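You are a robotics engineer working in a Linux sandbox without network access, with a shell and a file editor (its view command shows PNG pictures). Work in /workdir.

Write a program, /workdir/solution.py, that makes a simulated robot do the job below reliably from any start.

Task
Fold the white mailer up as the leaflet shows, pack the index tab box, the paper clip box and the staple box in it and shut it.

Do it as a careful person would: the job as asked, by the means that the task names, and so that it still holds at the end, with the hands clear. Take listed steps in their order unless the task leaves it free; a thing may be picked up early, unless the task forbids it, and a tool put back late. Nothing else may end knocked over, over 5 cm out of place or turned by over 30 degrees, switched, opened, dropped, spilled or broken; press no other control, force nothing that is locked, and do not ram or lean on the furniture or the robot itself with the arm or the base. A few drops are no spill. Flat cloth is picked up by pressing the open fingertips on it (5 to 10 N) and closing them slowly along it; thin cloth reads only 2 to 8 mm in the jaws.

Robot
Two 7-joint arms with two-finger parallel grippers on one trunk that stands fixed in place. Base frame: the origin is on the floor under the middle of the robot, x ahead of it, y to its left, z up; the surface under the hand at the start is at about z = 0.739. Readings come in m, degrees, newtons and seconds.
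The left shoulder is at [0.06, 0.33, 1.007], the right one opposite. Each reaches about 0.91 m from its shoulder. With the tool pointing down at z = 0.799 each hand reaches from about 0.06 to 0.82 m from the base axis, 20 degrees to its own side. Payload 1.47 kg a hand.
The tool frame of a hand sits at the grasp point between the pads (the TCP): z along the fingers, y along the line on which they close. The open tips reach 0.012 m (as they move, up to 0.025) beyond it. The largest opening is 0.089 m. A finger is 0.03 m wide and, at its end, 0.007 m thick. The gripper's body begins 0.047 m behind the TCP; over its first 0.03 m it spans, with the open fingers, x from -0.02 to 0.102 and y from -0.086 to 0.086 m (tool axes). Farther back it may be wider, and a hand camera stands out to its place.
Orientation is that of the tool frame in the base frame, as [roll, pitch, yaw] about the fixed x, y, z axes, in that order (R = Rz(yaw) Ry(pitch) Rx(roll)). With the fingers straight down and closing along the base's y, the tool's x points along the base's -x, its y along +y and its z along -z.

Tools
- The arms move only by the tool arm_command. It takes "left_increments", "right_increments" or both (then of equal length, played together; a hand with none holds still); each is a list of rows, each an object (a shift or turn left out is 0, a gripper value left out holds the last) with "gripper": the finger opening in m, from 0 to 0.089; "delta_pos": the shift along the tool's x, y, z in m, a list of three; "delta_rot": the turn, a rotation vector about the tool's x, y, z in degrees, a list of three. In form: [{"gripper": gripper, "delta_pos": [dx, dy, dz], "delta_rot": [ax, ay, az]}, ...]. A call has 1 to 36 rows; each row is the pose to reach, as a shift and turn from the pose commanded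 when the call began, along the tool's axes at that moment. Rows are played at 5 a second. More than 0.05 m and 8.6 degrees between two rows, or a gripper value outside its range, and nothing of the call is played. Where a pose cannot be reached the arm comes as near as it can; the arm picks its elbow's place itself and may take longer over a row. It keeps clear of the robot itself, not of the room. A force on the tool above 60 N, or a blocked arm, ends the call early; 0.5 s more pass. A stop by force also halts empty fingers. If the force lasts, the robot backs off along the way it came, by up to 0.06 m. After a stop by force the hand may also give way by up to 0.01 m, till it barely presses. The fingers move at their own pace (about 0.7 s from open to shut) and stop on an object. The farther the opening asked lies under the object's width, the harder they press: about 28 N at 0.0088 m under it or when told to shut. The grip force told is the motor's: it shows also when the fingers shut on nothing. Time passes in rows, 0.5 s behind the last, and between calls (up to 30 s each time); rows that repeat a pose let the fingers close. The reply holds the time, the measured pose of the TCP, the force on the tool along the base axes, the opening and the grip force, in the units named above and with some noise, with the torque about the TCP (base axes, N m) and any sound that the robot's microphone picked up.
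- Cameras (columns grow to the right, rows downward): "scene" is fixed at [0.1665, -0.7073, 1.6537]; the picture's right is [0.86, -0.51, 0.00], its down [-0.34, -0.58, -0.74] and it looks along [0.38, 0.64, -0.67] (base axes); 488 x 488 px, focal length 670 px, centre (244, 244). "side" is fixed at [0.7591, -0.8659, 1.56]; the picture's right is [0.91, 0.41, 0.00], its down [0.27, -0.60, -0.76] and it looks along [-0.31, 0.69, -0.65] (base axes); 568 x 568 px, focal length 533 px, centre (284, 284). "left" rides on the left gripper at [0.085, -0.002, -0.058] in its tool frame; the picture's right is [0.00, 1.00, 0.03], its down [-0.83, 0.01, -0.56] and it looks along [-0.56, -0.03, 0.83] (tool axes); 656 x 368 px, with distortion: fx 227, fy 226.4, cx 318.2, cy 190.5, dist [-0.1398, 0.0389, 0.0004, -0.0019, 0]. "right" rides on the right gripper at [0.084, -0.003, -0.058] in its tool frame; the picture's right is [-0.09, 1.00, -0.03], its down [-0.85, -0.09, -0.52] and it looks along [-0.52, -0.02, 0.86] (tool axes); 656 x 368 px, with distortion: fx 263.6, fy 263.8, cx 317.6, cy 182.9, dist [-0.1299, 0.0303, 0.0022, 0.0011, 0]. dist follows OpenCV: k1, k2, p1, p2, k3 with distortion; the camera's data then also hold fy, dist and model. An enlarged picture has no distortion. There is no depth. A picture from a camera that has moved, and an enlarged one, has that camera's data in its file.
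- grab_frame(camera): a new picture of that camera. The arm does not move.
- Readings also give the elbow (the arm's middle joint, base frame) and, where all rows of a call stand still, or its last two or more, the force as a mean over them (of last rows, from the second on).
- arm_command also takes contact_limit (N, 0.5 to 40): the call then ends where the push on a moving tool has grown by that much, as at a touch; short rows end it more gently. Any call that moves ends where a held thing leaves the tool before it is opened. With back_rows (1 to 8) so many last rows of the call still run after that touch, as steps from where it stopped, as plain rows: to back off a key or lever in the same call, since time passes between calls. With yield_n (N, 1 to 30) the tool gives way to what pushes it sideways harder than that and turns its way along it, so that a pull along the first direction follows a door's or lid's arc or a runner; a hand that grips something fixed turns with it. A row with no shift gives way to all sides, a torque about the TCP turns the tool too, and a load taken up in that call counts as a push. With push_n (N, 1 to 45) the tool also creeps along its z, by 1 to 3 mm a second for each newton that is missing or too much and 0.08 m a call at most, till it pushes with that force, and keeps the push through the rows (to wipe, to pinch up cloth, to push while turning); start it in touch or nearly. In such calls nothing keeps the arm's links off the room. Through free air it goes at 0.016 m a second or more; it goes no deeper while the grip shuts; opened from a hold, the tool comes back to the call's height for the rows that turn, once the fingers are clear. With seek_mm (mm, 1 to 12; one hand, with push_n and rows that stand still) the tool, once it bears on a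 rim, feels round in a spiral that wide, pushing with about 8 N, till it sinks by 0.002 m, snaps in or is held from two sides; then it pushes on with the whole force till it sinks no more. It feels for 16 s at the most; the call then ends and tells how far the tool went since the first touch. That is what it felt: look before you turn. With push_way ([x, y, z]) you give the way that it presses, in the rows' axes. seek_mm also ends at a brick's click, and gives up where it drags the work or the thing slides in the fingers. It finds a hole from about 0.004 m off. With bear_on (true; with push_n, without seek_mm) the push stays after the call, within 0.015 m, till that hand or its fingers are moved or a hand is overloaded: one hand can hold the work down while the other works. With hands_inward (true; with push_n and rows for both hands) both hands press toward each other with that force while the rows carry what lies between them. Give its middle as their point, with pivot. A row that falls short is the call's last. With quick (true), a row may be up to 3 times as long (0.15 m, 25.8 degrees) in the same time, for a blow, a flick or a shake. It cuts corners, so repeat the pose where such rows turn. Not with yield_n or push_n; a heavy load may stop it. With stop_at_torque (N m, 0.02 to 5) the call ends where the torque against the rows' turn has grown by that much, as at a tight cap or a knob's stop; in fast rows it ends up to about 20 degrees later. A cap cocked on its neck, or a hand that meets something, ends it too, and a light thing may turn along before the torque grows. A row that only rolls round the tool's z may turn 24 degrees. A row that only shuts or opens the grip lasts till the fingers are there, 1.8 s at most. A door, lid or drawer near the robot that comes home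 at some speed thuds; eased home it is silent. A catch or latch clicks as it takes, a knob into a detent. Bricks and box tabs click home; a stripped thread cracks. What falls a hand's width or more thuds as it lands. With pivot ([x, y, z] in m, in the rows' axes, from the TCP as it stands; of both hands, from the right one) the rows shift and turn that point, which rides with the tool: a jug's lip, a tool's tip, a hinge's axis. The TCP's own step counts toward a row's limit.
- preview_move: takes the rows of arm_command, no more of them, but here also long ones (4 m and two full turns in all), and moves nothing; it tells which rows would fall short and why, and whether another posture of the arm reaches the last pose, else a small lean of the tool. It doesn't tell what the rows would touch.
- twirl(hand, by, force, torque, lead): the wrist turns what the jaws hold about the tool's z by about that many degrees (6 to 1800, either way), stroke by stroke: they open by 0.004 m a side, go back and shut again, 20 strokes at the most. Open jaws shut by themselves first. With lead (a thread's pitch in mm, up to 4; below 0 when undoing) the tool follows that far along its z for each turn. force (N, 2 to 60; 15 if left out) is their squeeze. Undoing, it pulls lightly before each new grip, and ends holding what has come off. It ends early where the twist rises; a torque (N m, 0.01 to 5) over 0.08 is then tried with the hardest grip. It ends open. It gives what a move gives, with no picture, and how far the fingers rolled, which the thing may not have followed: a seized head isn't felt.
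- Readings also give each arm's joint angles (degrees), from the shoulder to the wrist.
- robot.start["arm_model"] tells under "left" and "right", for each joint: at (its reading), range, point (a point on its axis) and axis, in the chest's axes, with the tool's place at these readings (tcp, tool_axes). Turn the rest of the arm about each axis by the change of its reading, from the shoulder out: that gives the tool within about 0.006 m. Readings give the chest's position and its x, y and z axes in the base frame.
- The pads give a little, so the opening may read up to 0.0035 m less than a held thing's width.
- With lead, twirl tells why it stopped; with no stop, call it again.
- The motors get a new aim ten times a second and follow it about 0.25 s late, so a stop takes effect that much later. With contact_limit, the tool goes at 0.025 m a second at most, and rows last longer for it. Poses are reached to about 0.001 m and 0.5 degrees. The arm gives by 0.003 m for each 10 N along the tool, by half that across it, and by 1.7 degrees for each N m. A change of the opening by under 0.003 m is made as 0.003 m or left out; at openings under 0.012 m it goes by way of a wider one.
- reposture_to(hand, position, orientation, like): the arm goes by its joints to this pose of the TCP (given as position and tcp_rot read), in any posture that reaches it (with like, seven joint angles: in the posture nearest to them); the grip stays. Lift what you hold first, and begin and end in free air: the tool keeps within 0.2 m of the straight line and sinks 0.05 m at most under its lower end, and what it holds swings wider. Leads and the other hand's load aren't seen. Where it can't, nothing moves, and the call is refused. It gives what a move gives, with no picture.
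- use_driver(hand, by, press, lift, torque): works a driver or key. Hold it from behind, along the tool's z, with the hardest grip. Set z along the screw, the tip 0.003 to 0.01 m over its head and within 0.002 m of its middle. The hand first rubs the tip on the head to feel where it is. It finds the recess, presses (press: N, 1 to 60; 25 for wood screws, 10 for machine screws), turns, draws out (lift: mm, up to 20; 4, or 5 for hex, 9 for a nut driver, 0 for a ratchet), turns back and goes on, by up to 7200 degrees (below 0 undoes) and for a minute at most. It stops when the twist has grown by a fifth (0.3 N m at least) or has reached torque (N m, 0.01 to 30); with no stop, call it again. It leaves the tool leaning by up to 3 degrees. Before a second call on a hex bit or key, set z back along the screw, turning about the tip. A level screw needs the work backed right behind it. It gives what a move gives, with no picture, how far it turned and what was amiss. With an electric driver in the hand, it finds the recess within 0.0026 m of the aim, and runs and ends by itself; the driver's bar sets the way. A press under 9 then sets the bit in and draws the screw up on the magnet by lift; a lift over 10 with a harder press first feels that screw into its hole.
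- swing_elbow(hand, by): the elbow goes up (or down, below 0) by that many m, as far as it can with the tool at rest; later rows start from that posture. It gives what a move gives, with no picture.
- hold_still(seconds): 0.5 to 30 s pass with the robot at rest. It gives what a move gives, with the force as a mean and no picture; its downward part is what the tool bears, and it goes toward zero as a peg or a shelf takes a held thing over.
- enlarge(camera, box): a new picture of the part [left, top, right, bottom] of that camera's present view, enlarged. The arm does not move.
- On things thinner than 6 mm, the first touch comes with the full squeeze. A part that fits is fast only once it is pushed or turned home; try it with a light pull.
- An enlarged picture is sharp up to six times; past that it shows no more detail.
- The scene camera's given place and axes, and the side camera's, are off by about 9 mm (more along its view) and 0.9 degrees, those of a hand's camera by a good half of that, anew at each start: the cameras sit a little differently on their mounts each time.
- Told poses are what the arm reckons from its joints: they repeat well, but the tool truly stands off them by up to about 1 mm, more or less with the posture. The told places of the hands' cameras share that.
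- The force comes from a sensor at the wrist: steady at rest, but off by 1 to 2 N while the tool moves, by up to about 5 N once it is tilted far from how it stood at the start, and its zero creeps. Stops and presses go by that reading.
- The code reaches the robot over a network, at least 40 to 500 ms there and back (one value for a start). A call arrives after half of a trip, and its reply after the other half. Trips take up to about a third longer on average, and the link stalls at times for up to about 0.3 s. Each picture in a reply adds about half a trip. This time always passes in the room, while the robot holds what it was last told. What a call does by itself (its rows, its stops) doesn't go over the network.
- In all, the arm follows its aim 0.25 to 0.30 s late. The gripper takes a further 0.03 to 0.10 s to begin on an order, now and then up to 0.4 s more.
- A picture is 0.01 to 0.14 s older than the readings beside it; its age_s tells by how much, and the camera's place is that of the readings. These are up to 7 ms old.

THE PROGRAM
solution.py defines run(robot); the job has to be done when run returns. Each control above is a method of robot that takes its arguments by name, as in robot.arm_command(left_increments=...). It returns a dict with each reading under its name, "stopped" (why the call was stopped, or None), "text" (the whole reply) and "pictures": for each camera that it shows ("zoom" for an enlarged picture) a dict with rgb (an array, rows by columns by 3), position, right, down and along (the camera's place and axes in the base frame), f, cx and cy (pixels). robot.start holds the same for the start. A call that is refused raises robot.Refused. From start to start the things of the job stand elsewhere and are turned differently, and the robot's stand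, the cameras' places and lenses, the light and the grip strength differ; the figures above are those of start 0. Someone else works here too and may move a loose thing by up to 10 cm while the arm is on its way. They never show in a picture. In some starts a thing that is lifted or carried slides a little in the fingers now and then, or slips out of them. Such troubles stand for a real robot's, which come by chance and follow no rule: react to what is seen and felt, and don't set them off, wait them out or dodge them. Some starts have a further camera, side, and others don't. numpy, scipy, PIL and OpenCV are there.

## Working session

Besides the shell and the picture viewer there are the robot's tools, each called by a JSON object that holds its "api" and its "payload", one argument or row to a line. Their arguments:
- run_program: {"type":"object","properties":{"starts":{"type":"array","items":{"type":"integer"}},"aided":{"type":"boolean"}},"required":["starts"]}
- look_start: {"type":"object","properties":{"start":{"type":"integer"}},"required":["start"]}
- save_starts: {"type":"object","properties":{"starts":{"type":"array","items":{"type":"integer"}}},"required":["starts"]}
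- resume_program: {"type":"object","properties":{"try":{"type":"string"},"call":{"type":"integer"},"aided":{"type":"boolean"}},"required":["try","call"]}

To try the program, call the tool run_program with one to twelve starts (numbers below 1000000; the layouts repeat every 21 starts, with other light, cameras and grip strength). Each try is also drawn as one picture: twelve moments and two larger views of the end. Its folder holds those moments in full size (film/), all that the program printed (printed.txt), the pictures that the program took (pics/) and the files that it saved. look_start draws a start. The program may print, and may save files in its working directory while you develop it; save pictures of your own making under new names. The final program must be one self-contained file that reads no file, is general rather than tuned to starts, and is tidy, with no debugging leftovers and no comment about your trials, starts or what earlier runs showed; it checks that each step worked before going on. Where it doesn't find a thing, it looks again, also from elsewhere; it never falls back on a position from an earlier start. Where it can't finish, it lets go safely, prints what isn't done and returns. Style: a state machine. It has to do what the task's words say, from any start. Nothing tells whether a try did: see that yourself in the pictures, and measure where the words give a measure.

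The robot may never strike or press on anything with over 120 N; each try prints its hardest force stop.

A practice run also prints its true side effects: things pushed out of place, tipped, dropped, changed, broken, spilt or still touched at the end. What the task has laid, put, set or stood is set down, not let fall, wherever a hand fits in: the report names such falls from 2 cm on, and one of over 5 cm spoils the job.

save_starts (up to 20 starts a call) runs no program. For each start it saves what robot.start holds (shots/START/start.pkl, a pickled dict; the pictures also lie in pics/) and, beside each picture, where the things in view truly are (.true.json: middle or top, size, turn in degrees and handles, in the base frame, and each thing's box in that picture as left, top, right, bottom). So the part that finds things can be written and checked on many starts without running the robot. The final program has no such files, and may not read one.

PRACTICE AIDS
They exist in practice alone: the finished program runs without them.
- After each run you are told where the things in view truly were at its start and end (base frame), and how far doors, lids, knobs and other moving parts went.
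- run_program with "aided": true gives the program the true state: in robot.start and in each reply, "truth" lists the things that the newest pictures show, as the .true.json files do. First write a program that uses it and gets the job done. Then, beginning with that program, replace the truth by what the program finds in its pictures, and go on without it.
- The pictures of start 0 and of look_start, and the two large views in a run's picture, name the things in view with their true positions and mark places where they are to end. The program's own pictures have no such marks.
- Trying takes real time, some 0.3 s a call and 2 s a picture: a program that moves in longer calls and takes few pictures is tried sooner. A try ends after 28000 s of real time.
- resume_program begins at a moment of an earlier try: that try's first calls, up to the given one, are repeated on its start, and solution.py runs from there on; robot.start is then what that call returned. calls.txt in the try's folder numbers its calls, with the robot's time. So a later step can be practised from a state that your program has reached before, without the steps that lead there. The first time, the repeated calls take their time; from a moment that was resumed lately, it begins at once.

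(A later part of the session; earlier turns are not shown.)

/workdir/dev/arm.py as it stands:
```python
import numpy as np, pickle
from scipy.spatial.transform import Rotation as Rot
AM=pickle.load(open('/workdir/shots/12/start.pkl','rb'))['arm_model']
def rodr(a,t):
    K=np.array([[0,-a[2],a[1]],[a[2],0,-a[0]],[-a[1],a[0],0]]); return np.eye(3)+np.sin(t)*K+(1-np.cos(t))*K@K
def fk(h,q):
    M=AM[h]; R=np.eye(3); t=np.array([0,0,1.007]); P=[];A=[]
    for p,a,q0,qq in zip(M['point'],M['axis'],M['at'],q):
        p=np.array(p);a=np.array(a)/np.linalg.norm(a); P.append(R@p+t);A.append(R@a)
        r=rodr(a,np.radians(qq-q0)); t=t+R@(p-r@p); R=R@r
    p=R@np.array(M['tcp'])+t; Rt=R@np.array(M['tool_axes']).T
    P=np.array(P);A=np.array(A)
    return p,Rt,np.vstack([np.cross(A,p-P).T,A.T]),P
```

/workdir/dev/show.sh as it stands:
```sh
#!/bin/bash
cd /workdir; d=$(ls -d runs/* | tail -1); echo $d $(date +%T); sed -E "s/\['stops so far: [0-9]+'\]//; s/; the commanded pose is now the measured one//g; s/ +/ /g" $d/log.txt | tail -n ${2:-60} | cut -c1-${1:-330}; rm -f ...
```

{"api": "run_program", "payload": {
  "starts": [16],
  "aided": true
}}

```text
start 16: the program ran to its end; ended at 94 s after 37 calls; force stops 0; side effects: starter box is still touched; picture: runs/013_start16/film.png
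truly, at the start (base frame, m): white mailer middle [0.547, 0.064, 0.747], turned 75.0 degrees; index tab box middle [0.861, -0.062, 0.754], turned -39.0 degrees; white mailer inside top [0.543, 0.065, 0.749], turned 75.0 degrees; paper clip box middle [0.587, 0.354, 0.754], turned 56.0 degrees; staple box middle [0.793, -0.363, 0.754], turned -168.0 degrees; white mailer right outer wall middle [0.58, 0.185, 0.747], turned to -0.0 degrees (shut 90.0, open 0.0); white mailer right wall top middle [0.59, 0.22, 0.747], turned to 0.0 degrees (shut 90.0, open 0.0); white mailer right back ear middle [0.495, 0.196, 0.747], turned to 0.0 degrees (shut 90.0, open 0.0); white mailer right inner wall middle [0.599, 0.254, 0.747], turned to 0.0 degrees (shut 90.0, open 0.0); white mailer right front ear middle [0.659, 0.151, 0.747], turned to -0.0 degrees (shut 90.0, open 0.0); white mailer right lid wing middle [0.409, 0.211, 0.747], turned to 0.0 degrees (shut 90.0, open 0.0); white mailer back wall middle [0.463, 0.087, 0.747], turned to -0.0 degrees (shut 90.0, open 0.0); white mailer front wall middle [0.63, 0.041, 0.747], turned to 0.0 degrees (shut 90.0, open 0.0); white mailer left inner wall middle [0.495, -0.126, 0.747], turned to 0.0 degrees (shut 90.0, open 0.0); white mailer lid middle [0.381, 0.109, 0.747], turned to -0.0 degrees (shut 90.0, open 0.0); white mailer left wall top middle [0.504, -0.092, 0.747], turned to 0.0 degrees (shut 90.0, open 0.0)
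truly, at the end (base frame, m): white mailer middle [0.543, 0.059, 0.747], turned 73.0 degrees; index tab box middle [0.861, -0.062, 0.754], turned -39.0 degrees; white mailer inside top [0.539, 0.061, 0.749], turned 73.0 degrees; paper clip box middle [0.587, 0.354, 0.754], turned 56.0 degrees; staple box middle [0.793, -0.363, 0.754], turned -168.0 degrees; white mailer back wall middle [0.46, 0.084, 0.747], turned to 0.0 degrees (shut 90.0, open 0.0); white mailer front wall middle [0.606, 0.041, 0.777], turned to 69.2 degrees (shut 90.0, open 0.0); white mailer right outer wall middle [0.579, 0.18, 0.747], turned to 0.0 degrees (shut 90.0, open 0.0); white mailer right back ear middle [0.494, 0.193, 0.747], turned to 0.1 degrees (shut 90.0, open 0.0); white mailer right front ear middle [0.638, 0.15, 0.776], turned to -0.2 degrees (shut 90.0, open 0.0); white mailer right wall top middle [0.59, 0.214, 0.747], turned to 0.0 degrees (shut 90.0, open 0.0); white mailer left front ear middle [0.573, -0.068, 0.776], turned to -0.2 degrees (shut 90.0, open 0.0); white mailer lid middle [0.379, 0.109, 0.747], turned to -0.0 degrees (shut 90.0, open 0.0); white mailer right inner wall middle [0.6, 0.248, 0.747], turned to 0.0 degrees (shut 90.0, open 0.0); white mailer left back ear middle [0.429, -0.025, 0.747], turned to 0.1 degrees (shut 90.0, open 0.0); white mailer left outer wall middle [0.507, -0.061, 0.747], turned to 0.0 degrees (shut 90.0, open 0.0)
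truly, parts that move: white mailer right outer wall turns from 90 (shut) to 0 (open) degrees: -0 at the start, -0 to 0.1 on the way, 0 at the end; white mailer right wall top turns from 90 (shut) to 0 (open) degrees: 0 at the start, 0 to 0 on the way, 0 at the end; white mailer right back ear turns from 90 (shut) to 0 (open) degrees: 0 at the start, 0 to 0.1 on the way, 0.1 at the end; white mailer right inner wall turns from 90 (shut) to 0 (open) degrees: 0 at the start, 0 to 0 on the way, 0 at the end; white mailer right front ear turns from 90 (shut) to 0 (open) degrees: -0 at the start, -0.2 to -0 on the way, -0.2 at the end; white mailer right lid wing turns from 90 (shut) to 0 (open) degrees: 0 at the start, 0 to 0 on the way, 0 at the end; white mailer back wall turns from 90 (shut) to 0 (open) degrees: -0 at the start, -0 to -0 on the way, 0 at the end; white mailer front wall turns from 90 (shut) to 0 (open) degrees: 0 at the start, 0 to 134.3 on the way, 69.2 at the end
```

```bash
/workdir/dev/show.sh 300
```

```text
runs/013_start16 16:14:21
#1 t=3.8 jump right -0.4 -0.6 0.0 [ 6. -16. -1. 128. -0. 68. 4.] 
#2 t=8.3 jump left -0.4 -0.5 0.5 [ 6. 2. 17. 117. -1. 61. 23.] 
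#3 t=10.6 L(-0.5 -0.3 13.3) e(0.2 -0.5 0.4) F(0.1 0.2 0.1) o88.7 | 
#4 t=12.3 L(0.1 0.1 2.8) e(-0.1 0.2 9.9) F(0.0 -0.4 0.7) o88.7 stopped in row 5 (left hand): TOUCH | 
z -0.0001836028876521763
#5 t=14.8 L(1.2 -1.8 2.4) e(1.8 1.1 -0.8) F(1.3 2.9 7.2) o89.6 | 
#6 t=16.5 L(2.1 -2.8 101.5) e(-2.0 -0.2 -4.8) F(0.1 0.2 -0.4) o88.7 | 
{'name': 'white mailer', 'centre': [0.545, 0.059, 0.747], 'size': [0.186, 0.108, 0.003], 'yaw': 75.0, 'tilt': 0, 'foot_top_z': [0.746, 0.749]}
#7 t=20.5 L(89.7 -35.2 100.3) e(0.1 -0.3 0.3) F(0.5 0.3 -0.2) R(-101.2 241.9 120.4) e(-2.1 -0.7 0.4) F(0.2 0.0 0.1) o60.0 | 
#8 t=22.2 L(70.3 -30.3 7.8) e(0.4 0.1 -0.2) F(0.1 0.2 -0.2) | 
#9 t=23.4 L(70.0 -30.3 5.6) e(0.3 -0.2 15.6) F(0.1 0.5 1.1) stopped in row 1 (left hand): TOUCH | 
#10 t=25.3 L(70.0 -30.3 5.1) e(-0.2 0.3 -0.4) F(-4.8 1.1 32.9) | 
#11 t=27.8 R(-11.8 261.0 3.2) e(-3.4 -1.1 0.6) F(0.1 0.0 0.2) o60.0 | 
#12 t=29.3 R(-11.5 246.6 5.6) e(-3.7 -0.3 2.3) F(-1.1 0.6 2.5) o60.4 | 
#13 t=31.6 R(-13.3 232.0 40.4) e(-3.2 -0.8 1.5) F(0.1 0.2 0.2) o60.0 | 
#14 t=32.9 R(-11.5 261.4 27.5) e(-3.0 -0.9 1.1) F(0.3 0.1 0.2) o60.0 | 
 pic 0 
#16 t=41.0 R(-11.3 265.7 23.4) e(-3.7 -0.5 1.1) F(0.1 0.7 1.3) o60.0 | 
#17 t=49.0 R(-10.9 260.8 21.9) e(-3.0 -0.4 1.4) F(0.6 0.4 1.1) o60.0 | 
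#18 t=56.1 R(-11.4 250.5 21.6) e(-2.7 -0.8 1.7) F(0.4 0.3 1.0) o60.0 | 
#19 t=58.0 R(-11.6 207.4 127.2) e(-2.6 -1.0 1.3) F(0.4 0.2 0.8) o60.0 | 
#20 t=60.2 R(-11.0 60.0 216.0) e(-2.2 -0.5 0.5) F(0.5 -0.1 0.7) o60.0 | 
#21 t=62.4 R(-9.2 -102.1 167.2) e(-2.3 1.3 -0.5) F(0.3 0.2 0.8) o60.0 | 
 pic 1 
#23 t=67.7 R(-200.1 150.4 270.5) e(-0.3 -0.1 0.5) F(0.3 0.1 0.2) o60.0 | 
#24 t=69.0 L(68.6 -29.6 43.6) e(-4.1 1.9 -20.1) F(0.3 0.2 -0.2) | 
#25 t=73.3 L(20.2 15.3 40.3) e(-0.1 0.2 0.2) F(-0.1 0.1 -0.2) R(-54.8 -98.2 80.1) e(-1.7 0.5 0.1) F(0.2 0.0 0.1) o60.0 | 
#26 t=74.6 L(20.0 19.4 8.7) e(0.7 -0.2 0.6) F(0.2 0.3 -0.1) | 
#27 t=75.8 L(19.8 20.2 5.8) e(-0.1 -0.1 15.7) F(0.0 0.3 1.4) stopped in row 1 (left hand): TOUCH | 
#28 t=77.7 L(20.0 20.3 5.6) e(-0.3 0.3 -0.2) F(-2.4 -0.2 34.6) | 
#29 t=80.4 R(-53.9 -91.9 3.0) e(-1.8 1.6 0.4) F(-0.1 0.0 0.8) o60.0 | 
#30 t=81.9 R(-54.8 -85.6 3.8) e(6.0 -3.9 2.3) F(11.9 -2.0 0.0) o62.4 | fw=1
#31 t=84.2 R(-55.8 -69.2 43.0) e(5.9 -3.5 3.0) F(9.8 -3.0 3.3) o62.1 | fw=39
#32 t=85.5 R(-53.7 -91.5 28.4) e(-2.6 2.0 0.1) F(-0.5 0.6 0.2) o60.0 | fw=15
#33 t=89.3 R(-53.5 8.1 45.6) e(-1.2 1.6 3.2) F(2.4 2.0 2.5) o40.5 | fw=134
 pic 2 fw=134
#35 t=93.2 R(-149.6 -99.1 149.4) e(-0.8 0.6 -0.6) F(-0.1 0.3 0.3) | fw=69
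 pic 3 fw=69
 pic 4 fw=69
```

View /tmp/m.png

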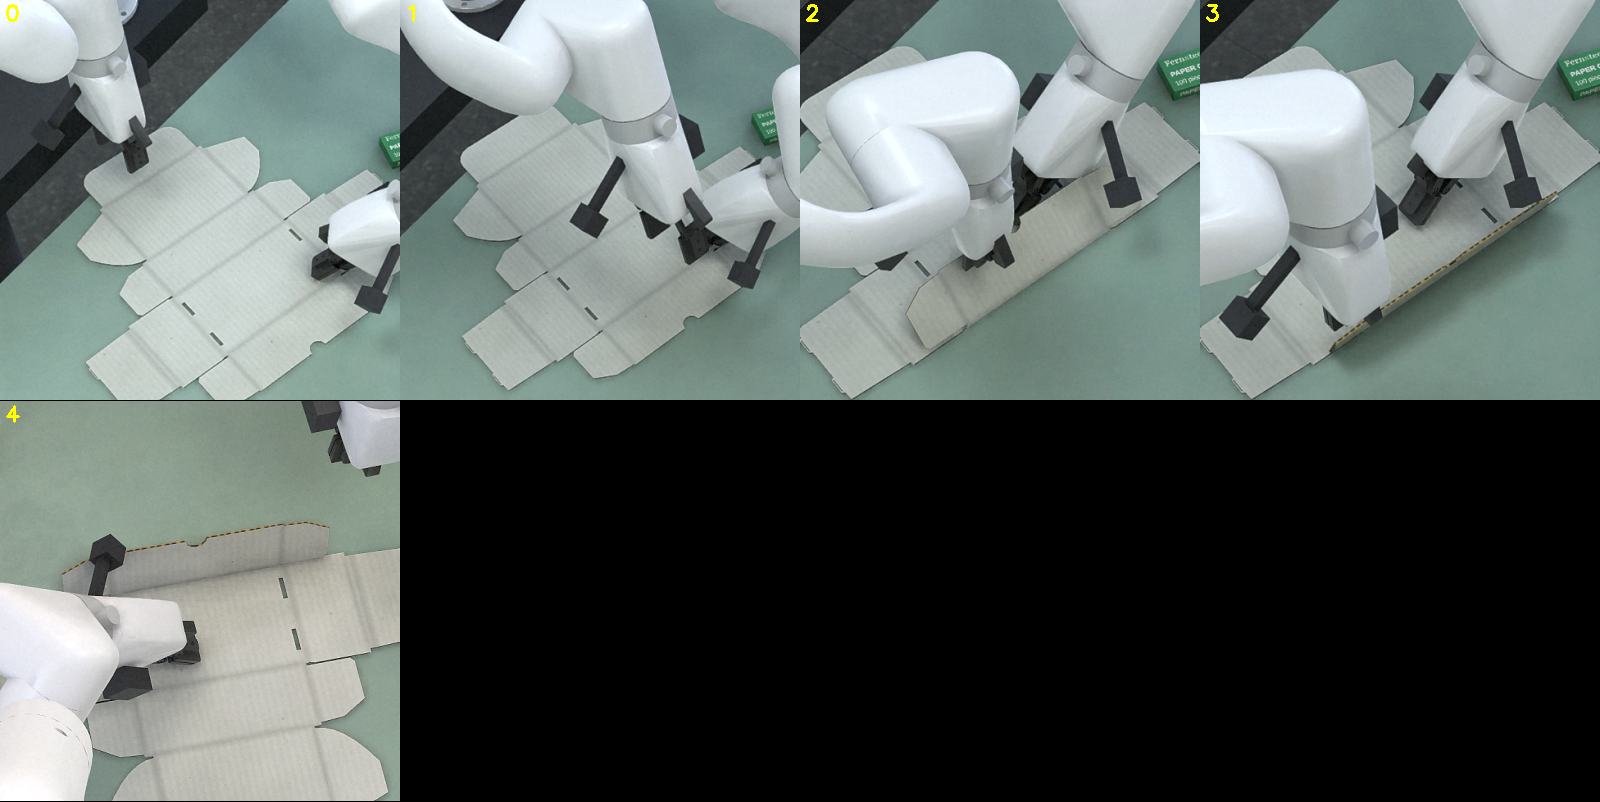

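```bash
cd /workdir && cat dev/lib.py && cat dev/steps.py && cat dev/mk.sh dev/show.sh
```

```text
import numpy as np, cv2, pickle, os, time
from scipy.spatial.transform import Rotation as Rot, Slerp
H=('left','right')
def rot(ax,d): return Rot.from_euler(ax,d,degrees=True).as_matrix()
def rv(v,d): v=np.array(v,float); return Rot.from_rotvec(v/np.linalg.norm(v)*np.radians(d)).as_matrix()
def unit(v): v=np.array(v,float); return v/np.linalg.norm(v)
def frame(z,x):
    z=unit(z); x=np.array(x,float); x=unit(x-z*(x@z)); return np.column_stack([x,np.cross(z,x),z])
DOWN=frame([0,0,-1],[-1,0,0])
def tipz(g):
    y=0.035465-(0.0889-g)/2
    return 0.012+np.sqrt(0.055**2-y*y)-0.042039
SH={'left':np.array([0.06,0.33,1.007]),'right':np.array([0.06,-0.33,1.007])}
def split(h,p,R):
    z=R[:,2]; ax=np.cross([0,0,-1],z); n=np.linalg.norm(ax); w=ax/max(n,1e-9)*np.arctan2(n,-z[2])
    x=Rot.from_rotvec(-w).apply(R[:,0]); d=p-0.2*z-SH[h]; a=np.degrees(np.arctan2(d[1],d[0]))
    az=(np.degrees(np.arctan2(x[1],x[0]))-a+180)%360-180+a
    return np.array([np.degrees(w[0]),np.degrees(w[1]),az])
def join(v): return Rot.from_rotvec([v[0],v[1],0],degrees=True).as_matrix()@rot('z',v[2]+180)@DOWN
def fmt(v): return ' '.join('%.1f'%x for x in v)
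class Bot:
    def __init__(s,robot):
        s.r=robot; s.last=robot.start; s.cmd={}; s.g={}
        for h in H: s.sync(h); s.g[h]=float(np.clip(s.last[h+'_opening'],0,0.089)); s.g[h]=0. if s.g[h]<0.004 else s.g[h]
        s.T={}; s.note(s.last); s.n=0; s.shots=[]; s.rec=[]; s.f=open('log.txt','w')
    def log(s,*a): print(*a,file=s.f,flush=True)
    def note(s,r):
        s.seen=[]
        for t in r.get('truth',[]): k=t['name'].replace('white mailer ',''); s.T[k]=t; s.seen.append(k)
    def meas(s,h): return np.array(s.last[h+'_position']),Rot.from_euler('xyz',s.last[h+'_tcp_rot'],degrees=True).as_matrix()
    def sync(s,h): s.cmd[h]=s.meas(h)
    def F(s,h): return np.array(s.last[h+'_ft_force'])
    def ang(s): return ' '.join('%s=%.0f'%(''.join(w[0] for w in k.split()),s.T[k]['now']) for k in sorted(s.seen) if abs(s.T[k].get('now',0))>0.6)
    def rows(s,h,path):
        p0,R0=s.cmd[h]
        return [dict(delta_pos=(R0.T@(p-p0)).tolist(),delta_rot=Rot.from_matrix(R0.T@R).as_rotvec(degrees=True).tolist(),gripper=float(g)) for p,R,g in path]
    def play(s,paths,**kw):
        n=max(len(p) for p in paths.values())
        paths={h:p+[p[-1]]*(n-len(p)) for h,p in paths.items()}
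        for i in range(0,n,36):
            r=s.r.arm_command(**{h+'_increments':s.rows(h,p[i:i+36]) for h,p in paths.items()},**kw)
            s.last=r; s.note(r); s.n+=1
            extra=[l for l in r['text'].split('\n') if not l.startswith(('left_','right_','chest','time','left joints','right joints','stops so far'))]
            extra=' '.join(extra)
            for u,v in(('the force on the tool changed by as much as was asked','TOUCH'),("; the commanded pose now lies on the row's line, as far along as the tool got",''),('hand out of reach, approached as far as the arm can','SHORT'),(' (1 is at the shoulder)','')): extra=extra.replace(u,v)
            msg=''
            for h,p in paths.items():
                q=p[i:i+36][-1]; s.cmd[h]=(q[0],q[1]); s.g[h]=q[2]
                m=s.meas(h); e=m[0]-q[0]; s.rec.append(dict(h=h,cmd=q,meas=m,F=r[h+'_ft_force'],M=r[h+'_wrist_torque'],q=r[h+'_joint angles'],kw=kw,n=s.n,stopped=r['stopped']))
                msg+=' %s(%s) e(%s) F(%s)'%(h[0].upper(),fmt(s.m.tip(h)*1000 if hasattr(s,'m') else m[0]*1000),fmt(e*1000),fmt(r[h+'_ft_force']))+(' o%.1f'%(r[h+'_opening']*1000) if r[h+'_opening']>0.0005 else '')
                if r['stopped'] or 'push_n' in kw or 'yield_n' in kw or np.linalg.norm(e)>0.012: s.sync(h)
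            s.log('#%d t=%.1f'%(s.n,r['time']),msg,extra,'|',s.ang())
            if r['stopped']: break
        return r
    def line(s,h,a,b,step=0.03,turn=7):
        A,B=split(h,a[0],a[1]),split(h,b[0],b[1])
        n=int(max(np.linalg.norm(b[0]-a[0])/step,np.linalg.norm(B-A)/turn))+1
        while True:
            out=[(a[0]+(b[0]-a[0])*t,join(A+(B-A)*t),b[2]) for t in np.arange(0,n+1)/n]
            if max(Rot.from_matrix(p[1].T@q[1]).magnitude() for p,q in zip(out,out[1:]))*57.3<8.3: return out[1:]
            n+=1
    def path(s,h,pts,step=0.03,turn=7):
        a=(*s.cmd[h],s.g[h]); out=[]
        for q in pts:
            q=tuple(q)+(None,)*(3-len(q))
            b=(a[0] if q[0] is None else np.array(q[0],float),a[1] if q[1] is None else q[1],a[2] if q[2] is None else q[2])
            out+=s.line(h,a,b,step,turn); a=b
        return out
    def go(s,h,*pts,step=0.03,turn=7,**kw): return s.play({h:s.path(h,pts,step,turn)},**kw)
    def go2(s,L,R,step=0.03,turn=7,**kw): return s.play({'left':s.path('left',L,step,turn),'right':s.path('right',R,step,turn)},**kw)
    def pic(s,cam,keep=True):
        r=s.r.grab_frame(camera=cam); s.note(r); s.n+=1; p=r['pictures'][cam]
        if keep: s.shots.append(p['rgb'])
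        return p
    def zoom(s,cam,box,keep=True):
        r=s.r.enlarge(camera=cam,box=[int(v) for v in box]); s.note(r); s.n+=1; p=r['pictures']['zoom']
        if keep: s.shots.append(p['rgb'])
        return p
    def look(s,cam,P,size=0.3):
        c=s.r.start['pictures'].get(cam) if cam in s.r.start.get('pictures',{}) else None
        if c is None:
            if not hasattr(s,'cams'): s.cams={}
            if cam not in s.cams: s.cams[cam]=s.pic(cam,False)
            c=s.cams[cam]
        d=np.array(P)-c['position']; z=d@c['along']; u=c['cx']+c['f']*(d@c['right'])/z; v=c['cy']+c['f']*(d@c['down'])/z; w=c['f']*size/2/z
        n=c['rgb'].shape[0]; u=np.clip(u,w,n-w); v=np.clip(v,w,n-w)
        p=s.zoom(cam,[u-w,v-w,u+w,v+w]); s.log('  pic',len(s.shots)-1,s.ang()); return p
    def sheet(s,name='sheet.png',w=400,cols=4):
        if not s.shots: return
        ims=[]
        for i,a in enumerate(s.shots):
            k=w/max(a.shape[:2]); b=np.zeros((max(int(x.shape[0]*w/max(x.shape[:2]))+1 for x in s.shots),w,3),np.uint8); a=cv2.resize(a,None,fx=k,fy=k,interpolation=cv2.INTER_AREA)[:w,:w]
            a=(255*np.clip(a/np.percentile(a,99.5),0,1)**0.8).astype(np.uint8)
            b[:a.shape[0],:a.shape[1]]=a; cv2.putText(b,str(i),(5,20),0,0.7,(255,255,0),2); ims.append(b)
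        cols=min(cols,len(ims))
        while len(ims)%cols: ims.append(ims[0]*0)
        cv2.imwrite(name,np.vstack([np.hstack(ims[i:i+cols]) for i in range(0,len(ims),cols)])[:,:,::-1])
class Box:
    """Mailer frame helper; z=0 is the desk top."""
    def __init__(s,b,z=None):
        s.b=b; b.m=s; t=b.T['white mailer']; s.o=np.array(t['centre'][:2]+[t['foot_top_z'][0] if z is None else z]); s.R=rot('z',t['yaw'])
    def P(s,tip,R,g=0,off=(0,0,0)):
        Rw=s.R@R
        return (s.o+s.R@np.array(tip,float)-Rw@(np.array(off)+[0,0,tipz(g)]),Rw,g)
    def tip(s,h,off=(0,0,0)):
        p,R=s.b.meas(h); return s.R.T@(p+R@(np.array(off)+[0,0,tipz(s.b.last[h+'_opening'])])-s.o)
    def way(s,h,d): return (s.b.cmd[h][1].T@s.R@unit(d)).tolist()
def S(a): return np.sin(np.radians(a))
def C(a): return np.cos(np.radians(a))
def ori(az,lean=0,to=0):
    """Camera side towards azimuth az; the wrist leans by lean degrees towards azimuth to."""
    return rv([-S(to),C(to),0],lean)@rot('z',az+180)@DOWN
def run(robot):
    b=Bot(robot)
    try: ex(b)
    finally: b.sheet(); pickle.dump(b.rec,open('rec.pkl','wb'))
import sys; sys.path.insert(0,'/workdir/dev')
from arm import fk
KJ=np.array([1800,1500,900,900,1000,900,800.])
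def give(b,h,F):
    """Command offset that makes the hand exert F (base axes)."""
    J=fk(h,b.last[h+'_joint angles'])[2][:3]
    return (J/KJ)@J.T@F+0.00026*np.array(F)
def hold(b,m,h,xy,R,g=0,N=20):
    b.go(h,m.P([*xy,0.025],R,g)); b.go(h,m.P([*xy,-0.01],R,g),contact_limit=3)
    p=b.cmd[h][0]; b.go(h,(p+give(b,h,[0,0,-N])-[0,0,0.001],),step=0.005)
HAND={1:'left',-1:'right'}
def mir(s,R): return R if s>0 else np.diag([-1,1,1.])@R@np.diag([1,-1,1.])
def ik(h,p,R):
    sg=1 if h=='right' else -1
    d=p-0.25*R[:,2]-SH[h]; a=np.degrees(np.arctan2(d[1],d[0])); best=None
    for q7 in(0,120,-120):
        q=np.array([sg*a,15,0,110,0,60,q7],float)
        for i in range(80):
            p1,R1,J,_=fk(h,q); e=np.r_[p-p1,Rot.from_matrix(R@R1.T).as_rotvec()]
            J=J.copy(); J[:,2]=0
            dq=J.T@np.linalg.solve(J@J.T+1e-4*np.eye(6),e); q+=np.degrees(dq)*min(1,0.3/max(abs(dq).max(),1e-9))
            if np.linalg.norm(e)<1e-4: break
        q[6]=(q[6]+180)%360-180
        c=np.linalg.norm(e)*1e4+abs(q[4])
        if best is None or c<best[0]: best=(c,q)
    return best[1]
def jump(b,h,pose):
    q=ik(h,pose[0],pose[1])
    r=b.r.reposture_to(hand=h,position=[float(v) for v in pose[0]],orientation=Rot.from_matrix(pose[1]).as_euler('xyz',degrees=True).tolist(),like=q.tolist())
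    b.last=r; b.note(r); b.n+=1; b.cmd[h]=(pose[0],pose[1]); b.log('#%d t=%.1f jump'%(b.n,r['time']),h,fmt((b.meas(h)[0]-pose[0])*1000),np.round(r[h+'_joint angles']),r['stopped'] or '')
def press(b,m,h,xy,R,N=30,g=0):
    b.go(h,m.P([*xy,0.03],R,g),m.P([*xy,0.014],R,g),m.P([*xy,0.008],R,g))
    w=b.cmd[h][1].T@unit(give(b,h,[0,0,-1]))
    b.go(h,m.P([*xy,-0.01],R,g),contact_limit=3)
    b.play({h:[(*b.cmd[h],g)]*6},push_n=N,push_way=w.tolist(),bear_on=True)
def release(b,h,up=0.04):
    p=b.cmd[h][0]+give(b,h,b.F(h))
    b.go(h,(p,),(p+[0,0,up],)); b.sync(h)
def drag(b,m,h,goal=(0.53,0,90),N=8):
    c=np.array([0,0.0,0.003]); g=0.089
    R=ori(-90)
    b.go(h,m.P(c+[0,0,0.1],R,g),m.P(c+[0,0,0.01],R,g)); b.go(h,m.P(c-[0,0,0.01],R,g),contact_limit=3,step=0.004)
    b.log('z',m.tip(h)[2]-0.003)
    m.o=np.array([goal[0],goal[1],m.o[2]]); m.R=rot('z',goal[2]); p=m.P(c,R,g); p[0][2]=b.cmd[h][0][2]
    b.play({h:[(*b.cmd[h],g)]*3+b.path(h,[p],0.012,4)},push_n=N)
    release(b,h,0.1); b.log(b.T['white mailer'])
def edge_pose(m,R,d,g):
    """Poses of the outer finger's pad edge; d points from the hinge to the free edge."""
    off=(0,g/2*np.sign(R[:,1]@d),0)
    return lambda p: m.P(p,R,g,off)
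UP=np.array([0,0,1.])
def pry(b,m,h,hinge,d,L,az,N=12,top=42,g=0.06):
    hinge=np.array([*hinge,0.]); d=np.array([*d,0.]); to=np.degrees(np.arctan2(d[1],d[0]))
    P=edge_pose(m,ori(az,5,to),d,g)
    b.go(h,P(hinge+d*(L+0.006)+UP*0.04),P(hinge+d*(L+0.006)+UP*0.01),P(hinge+d*(L+0.006)+UP*0.002),P(hinge+d*(L+0.005)))
    def Q(a,n):
        r=d*C(a)+UP*S(a); t=UP*C(a)-d*S(a); F=m.R@(-r*n+t*min(3,a*0.25)); p=P(hinge+r*(L-0.00017*n))
        return (p[0]+give(b,h,F),p[1],g)
    b.play({h:[Q(0,0),Q(0,N/3),Q(0,N*2/3),Q(0,N)]})
    b.play({h:[Q(a,N) for a in(2,5,9,14,20,27,34,top)]})
    b.go(h,Q(top-4,N/2),Q(top-14,N/4),P(hinge+(L+0.01)*(d*C(20)+UP*S(20))))
def back_wall(b,m,top=130):
    RH=ori(-45-90,42,-45)
    b.go2([m.P([0.09,-0.035,0.1],RH)],[m.P([-0.1,0.24,0.12],ori(180),0.06)])
    press(b,m,'left',(0.07,-0.03),RH)
    pry(b,m,'right',(-0.01,0.2233),(0,1),0.0595,180,N=11)
    b.look('scene',m.o+m.R@[0,0.1,0.05],0.5)
    g=0.06; d=np.array([0,1,0.]); pts=[]
    P=lambda lean,y,z: edge_pose(m,ori(180,lean,90),d,g)([-0.01,y,z])
    b.go('right',P(30,0.29,0.006),P(30,0.274,0.005),step=0.01)
    for a in range(4,top+1,7):
        r=np.interp(a,[0,40,130],[0.219,0.208,0.203]); pts.append(P(np.interp(a,[0,60,130],[30,20,20]),0.054+r*C(a),0.002+r*S(a)))
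    b.go('right',*pts[:5]); b.go('right',*pts[5:12]); b.go('right',*pts[12:])
    b.look('scene',m.o+m.R@[0,0.05,0.05],0.5)
    b.go('right',*pts[:7:-1],P(20,0.054+0.26*C(55),0.26*S(55)),m.P([-0.2,0.15,0.27],ori(180),g),step=0.04)
def front_wall(b,m,top=138):
    release(b,'left')
    RH=ori(-90,42,0); x=-0.055; g=0.06
    b.go2([m.P([0.02,0.015,0.04],RH)],[m.P([-0.2,0,0.2],ori(180),g),m.P([x,-0.1,0.08],ori(180),g)])
    press(b,m,'left',(0.02,0.02),RH)
    pry(b,m,'right',(x,-0.054),(0,-1),0.065,180)
    d=np.array([0,-1,0.]); g=0.04
    P=lambda lean,y,z: edge_pose(m,ori(180,lean,-90),d,g)([x,y,z])
    pts=[P(10,-0.054-r*C(a),0.002+r*S(a)) for a in np.linspace(5,top,13) for r in [np.interp(a,[0,70],[0.059,0.055])]]
    b.go('right',P(10,-0.127,0.004),P(10,-0.117,0.003),*pts)
    b.look('scene',m.o+m.R@[0,0.0,0.05],0.4)
    b.go('right',*pts[:4:-1],P(10,-0.1,0.075),m.P([-0.15,-0.1,0.15],ori(180),0))
    b.look('scene',m.o+m.R@[0,0.0,0.05],0.4); b.look('side',m.o+m.R@[0,0.0,0.05],0.4)
#!/bin/bash
# usage: dev/mk.sh < experiment body
cat /workdir/dev/lib.py /workdir/dev/steps.py - > /workdir/solution.py; python3 -m py_compile /workdir/solution.py
#!/bin/bash
cd /workdir; d=$(ls -d runs/* | tail -1); echo $d $(date +%T); sed -E "s/\['stops so far: [0-9]+'\]//; s/; the commanded pose is now the measured one//g; s/ +/ /g" $d/log.txt | tail -n ${2:-60} | cut -c1-${1:-330}; rm -f /tmp/m.png; cp $d/sheet.png /tmp/m.png 2>/dev/null
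```

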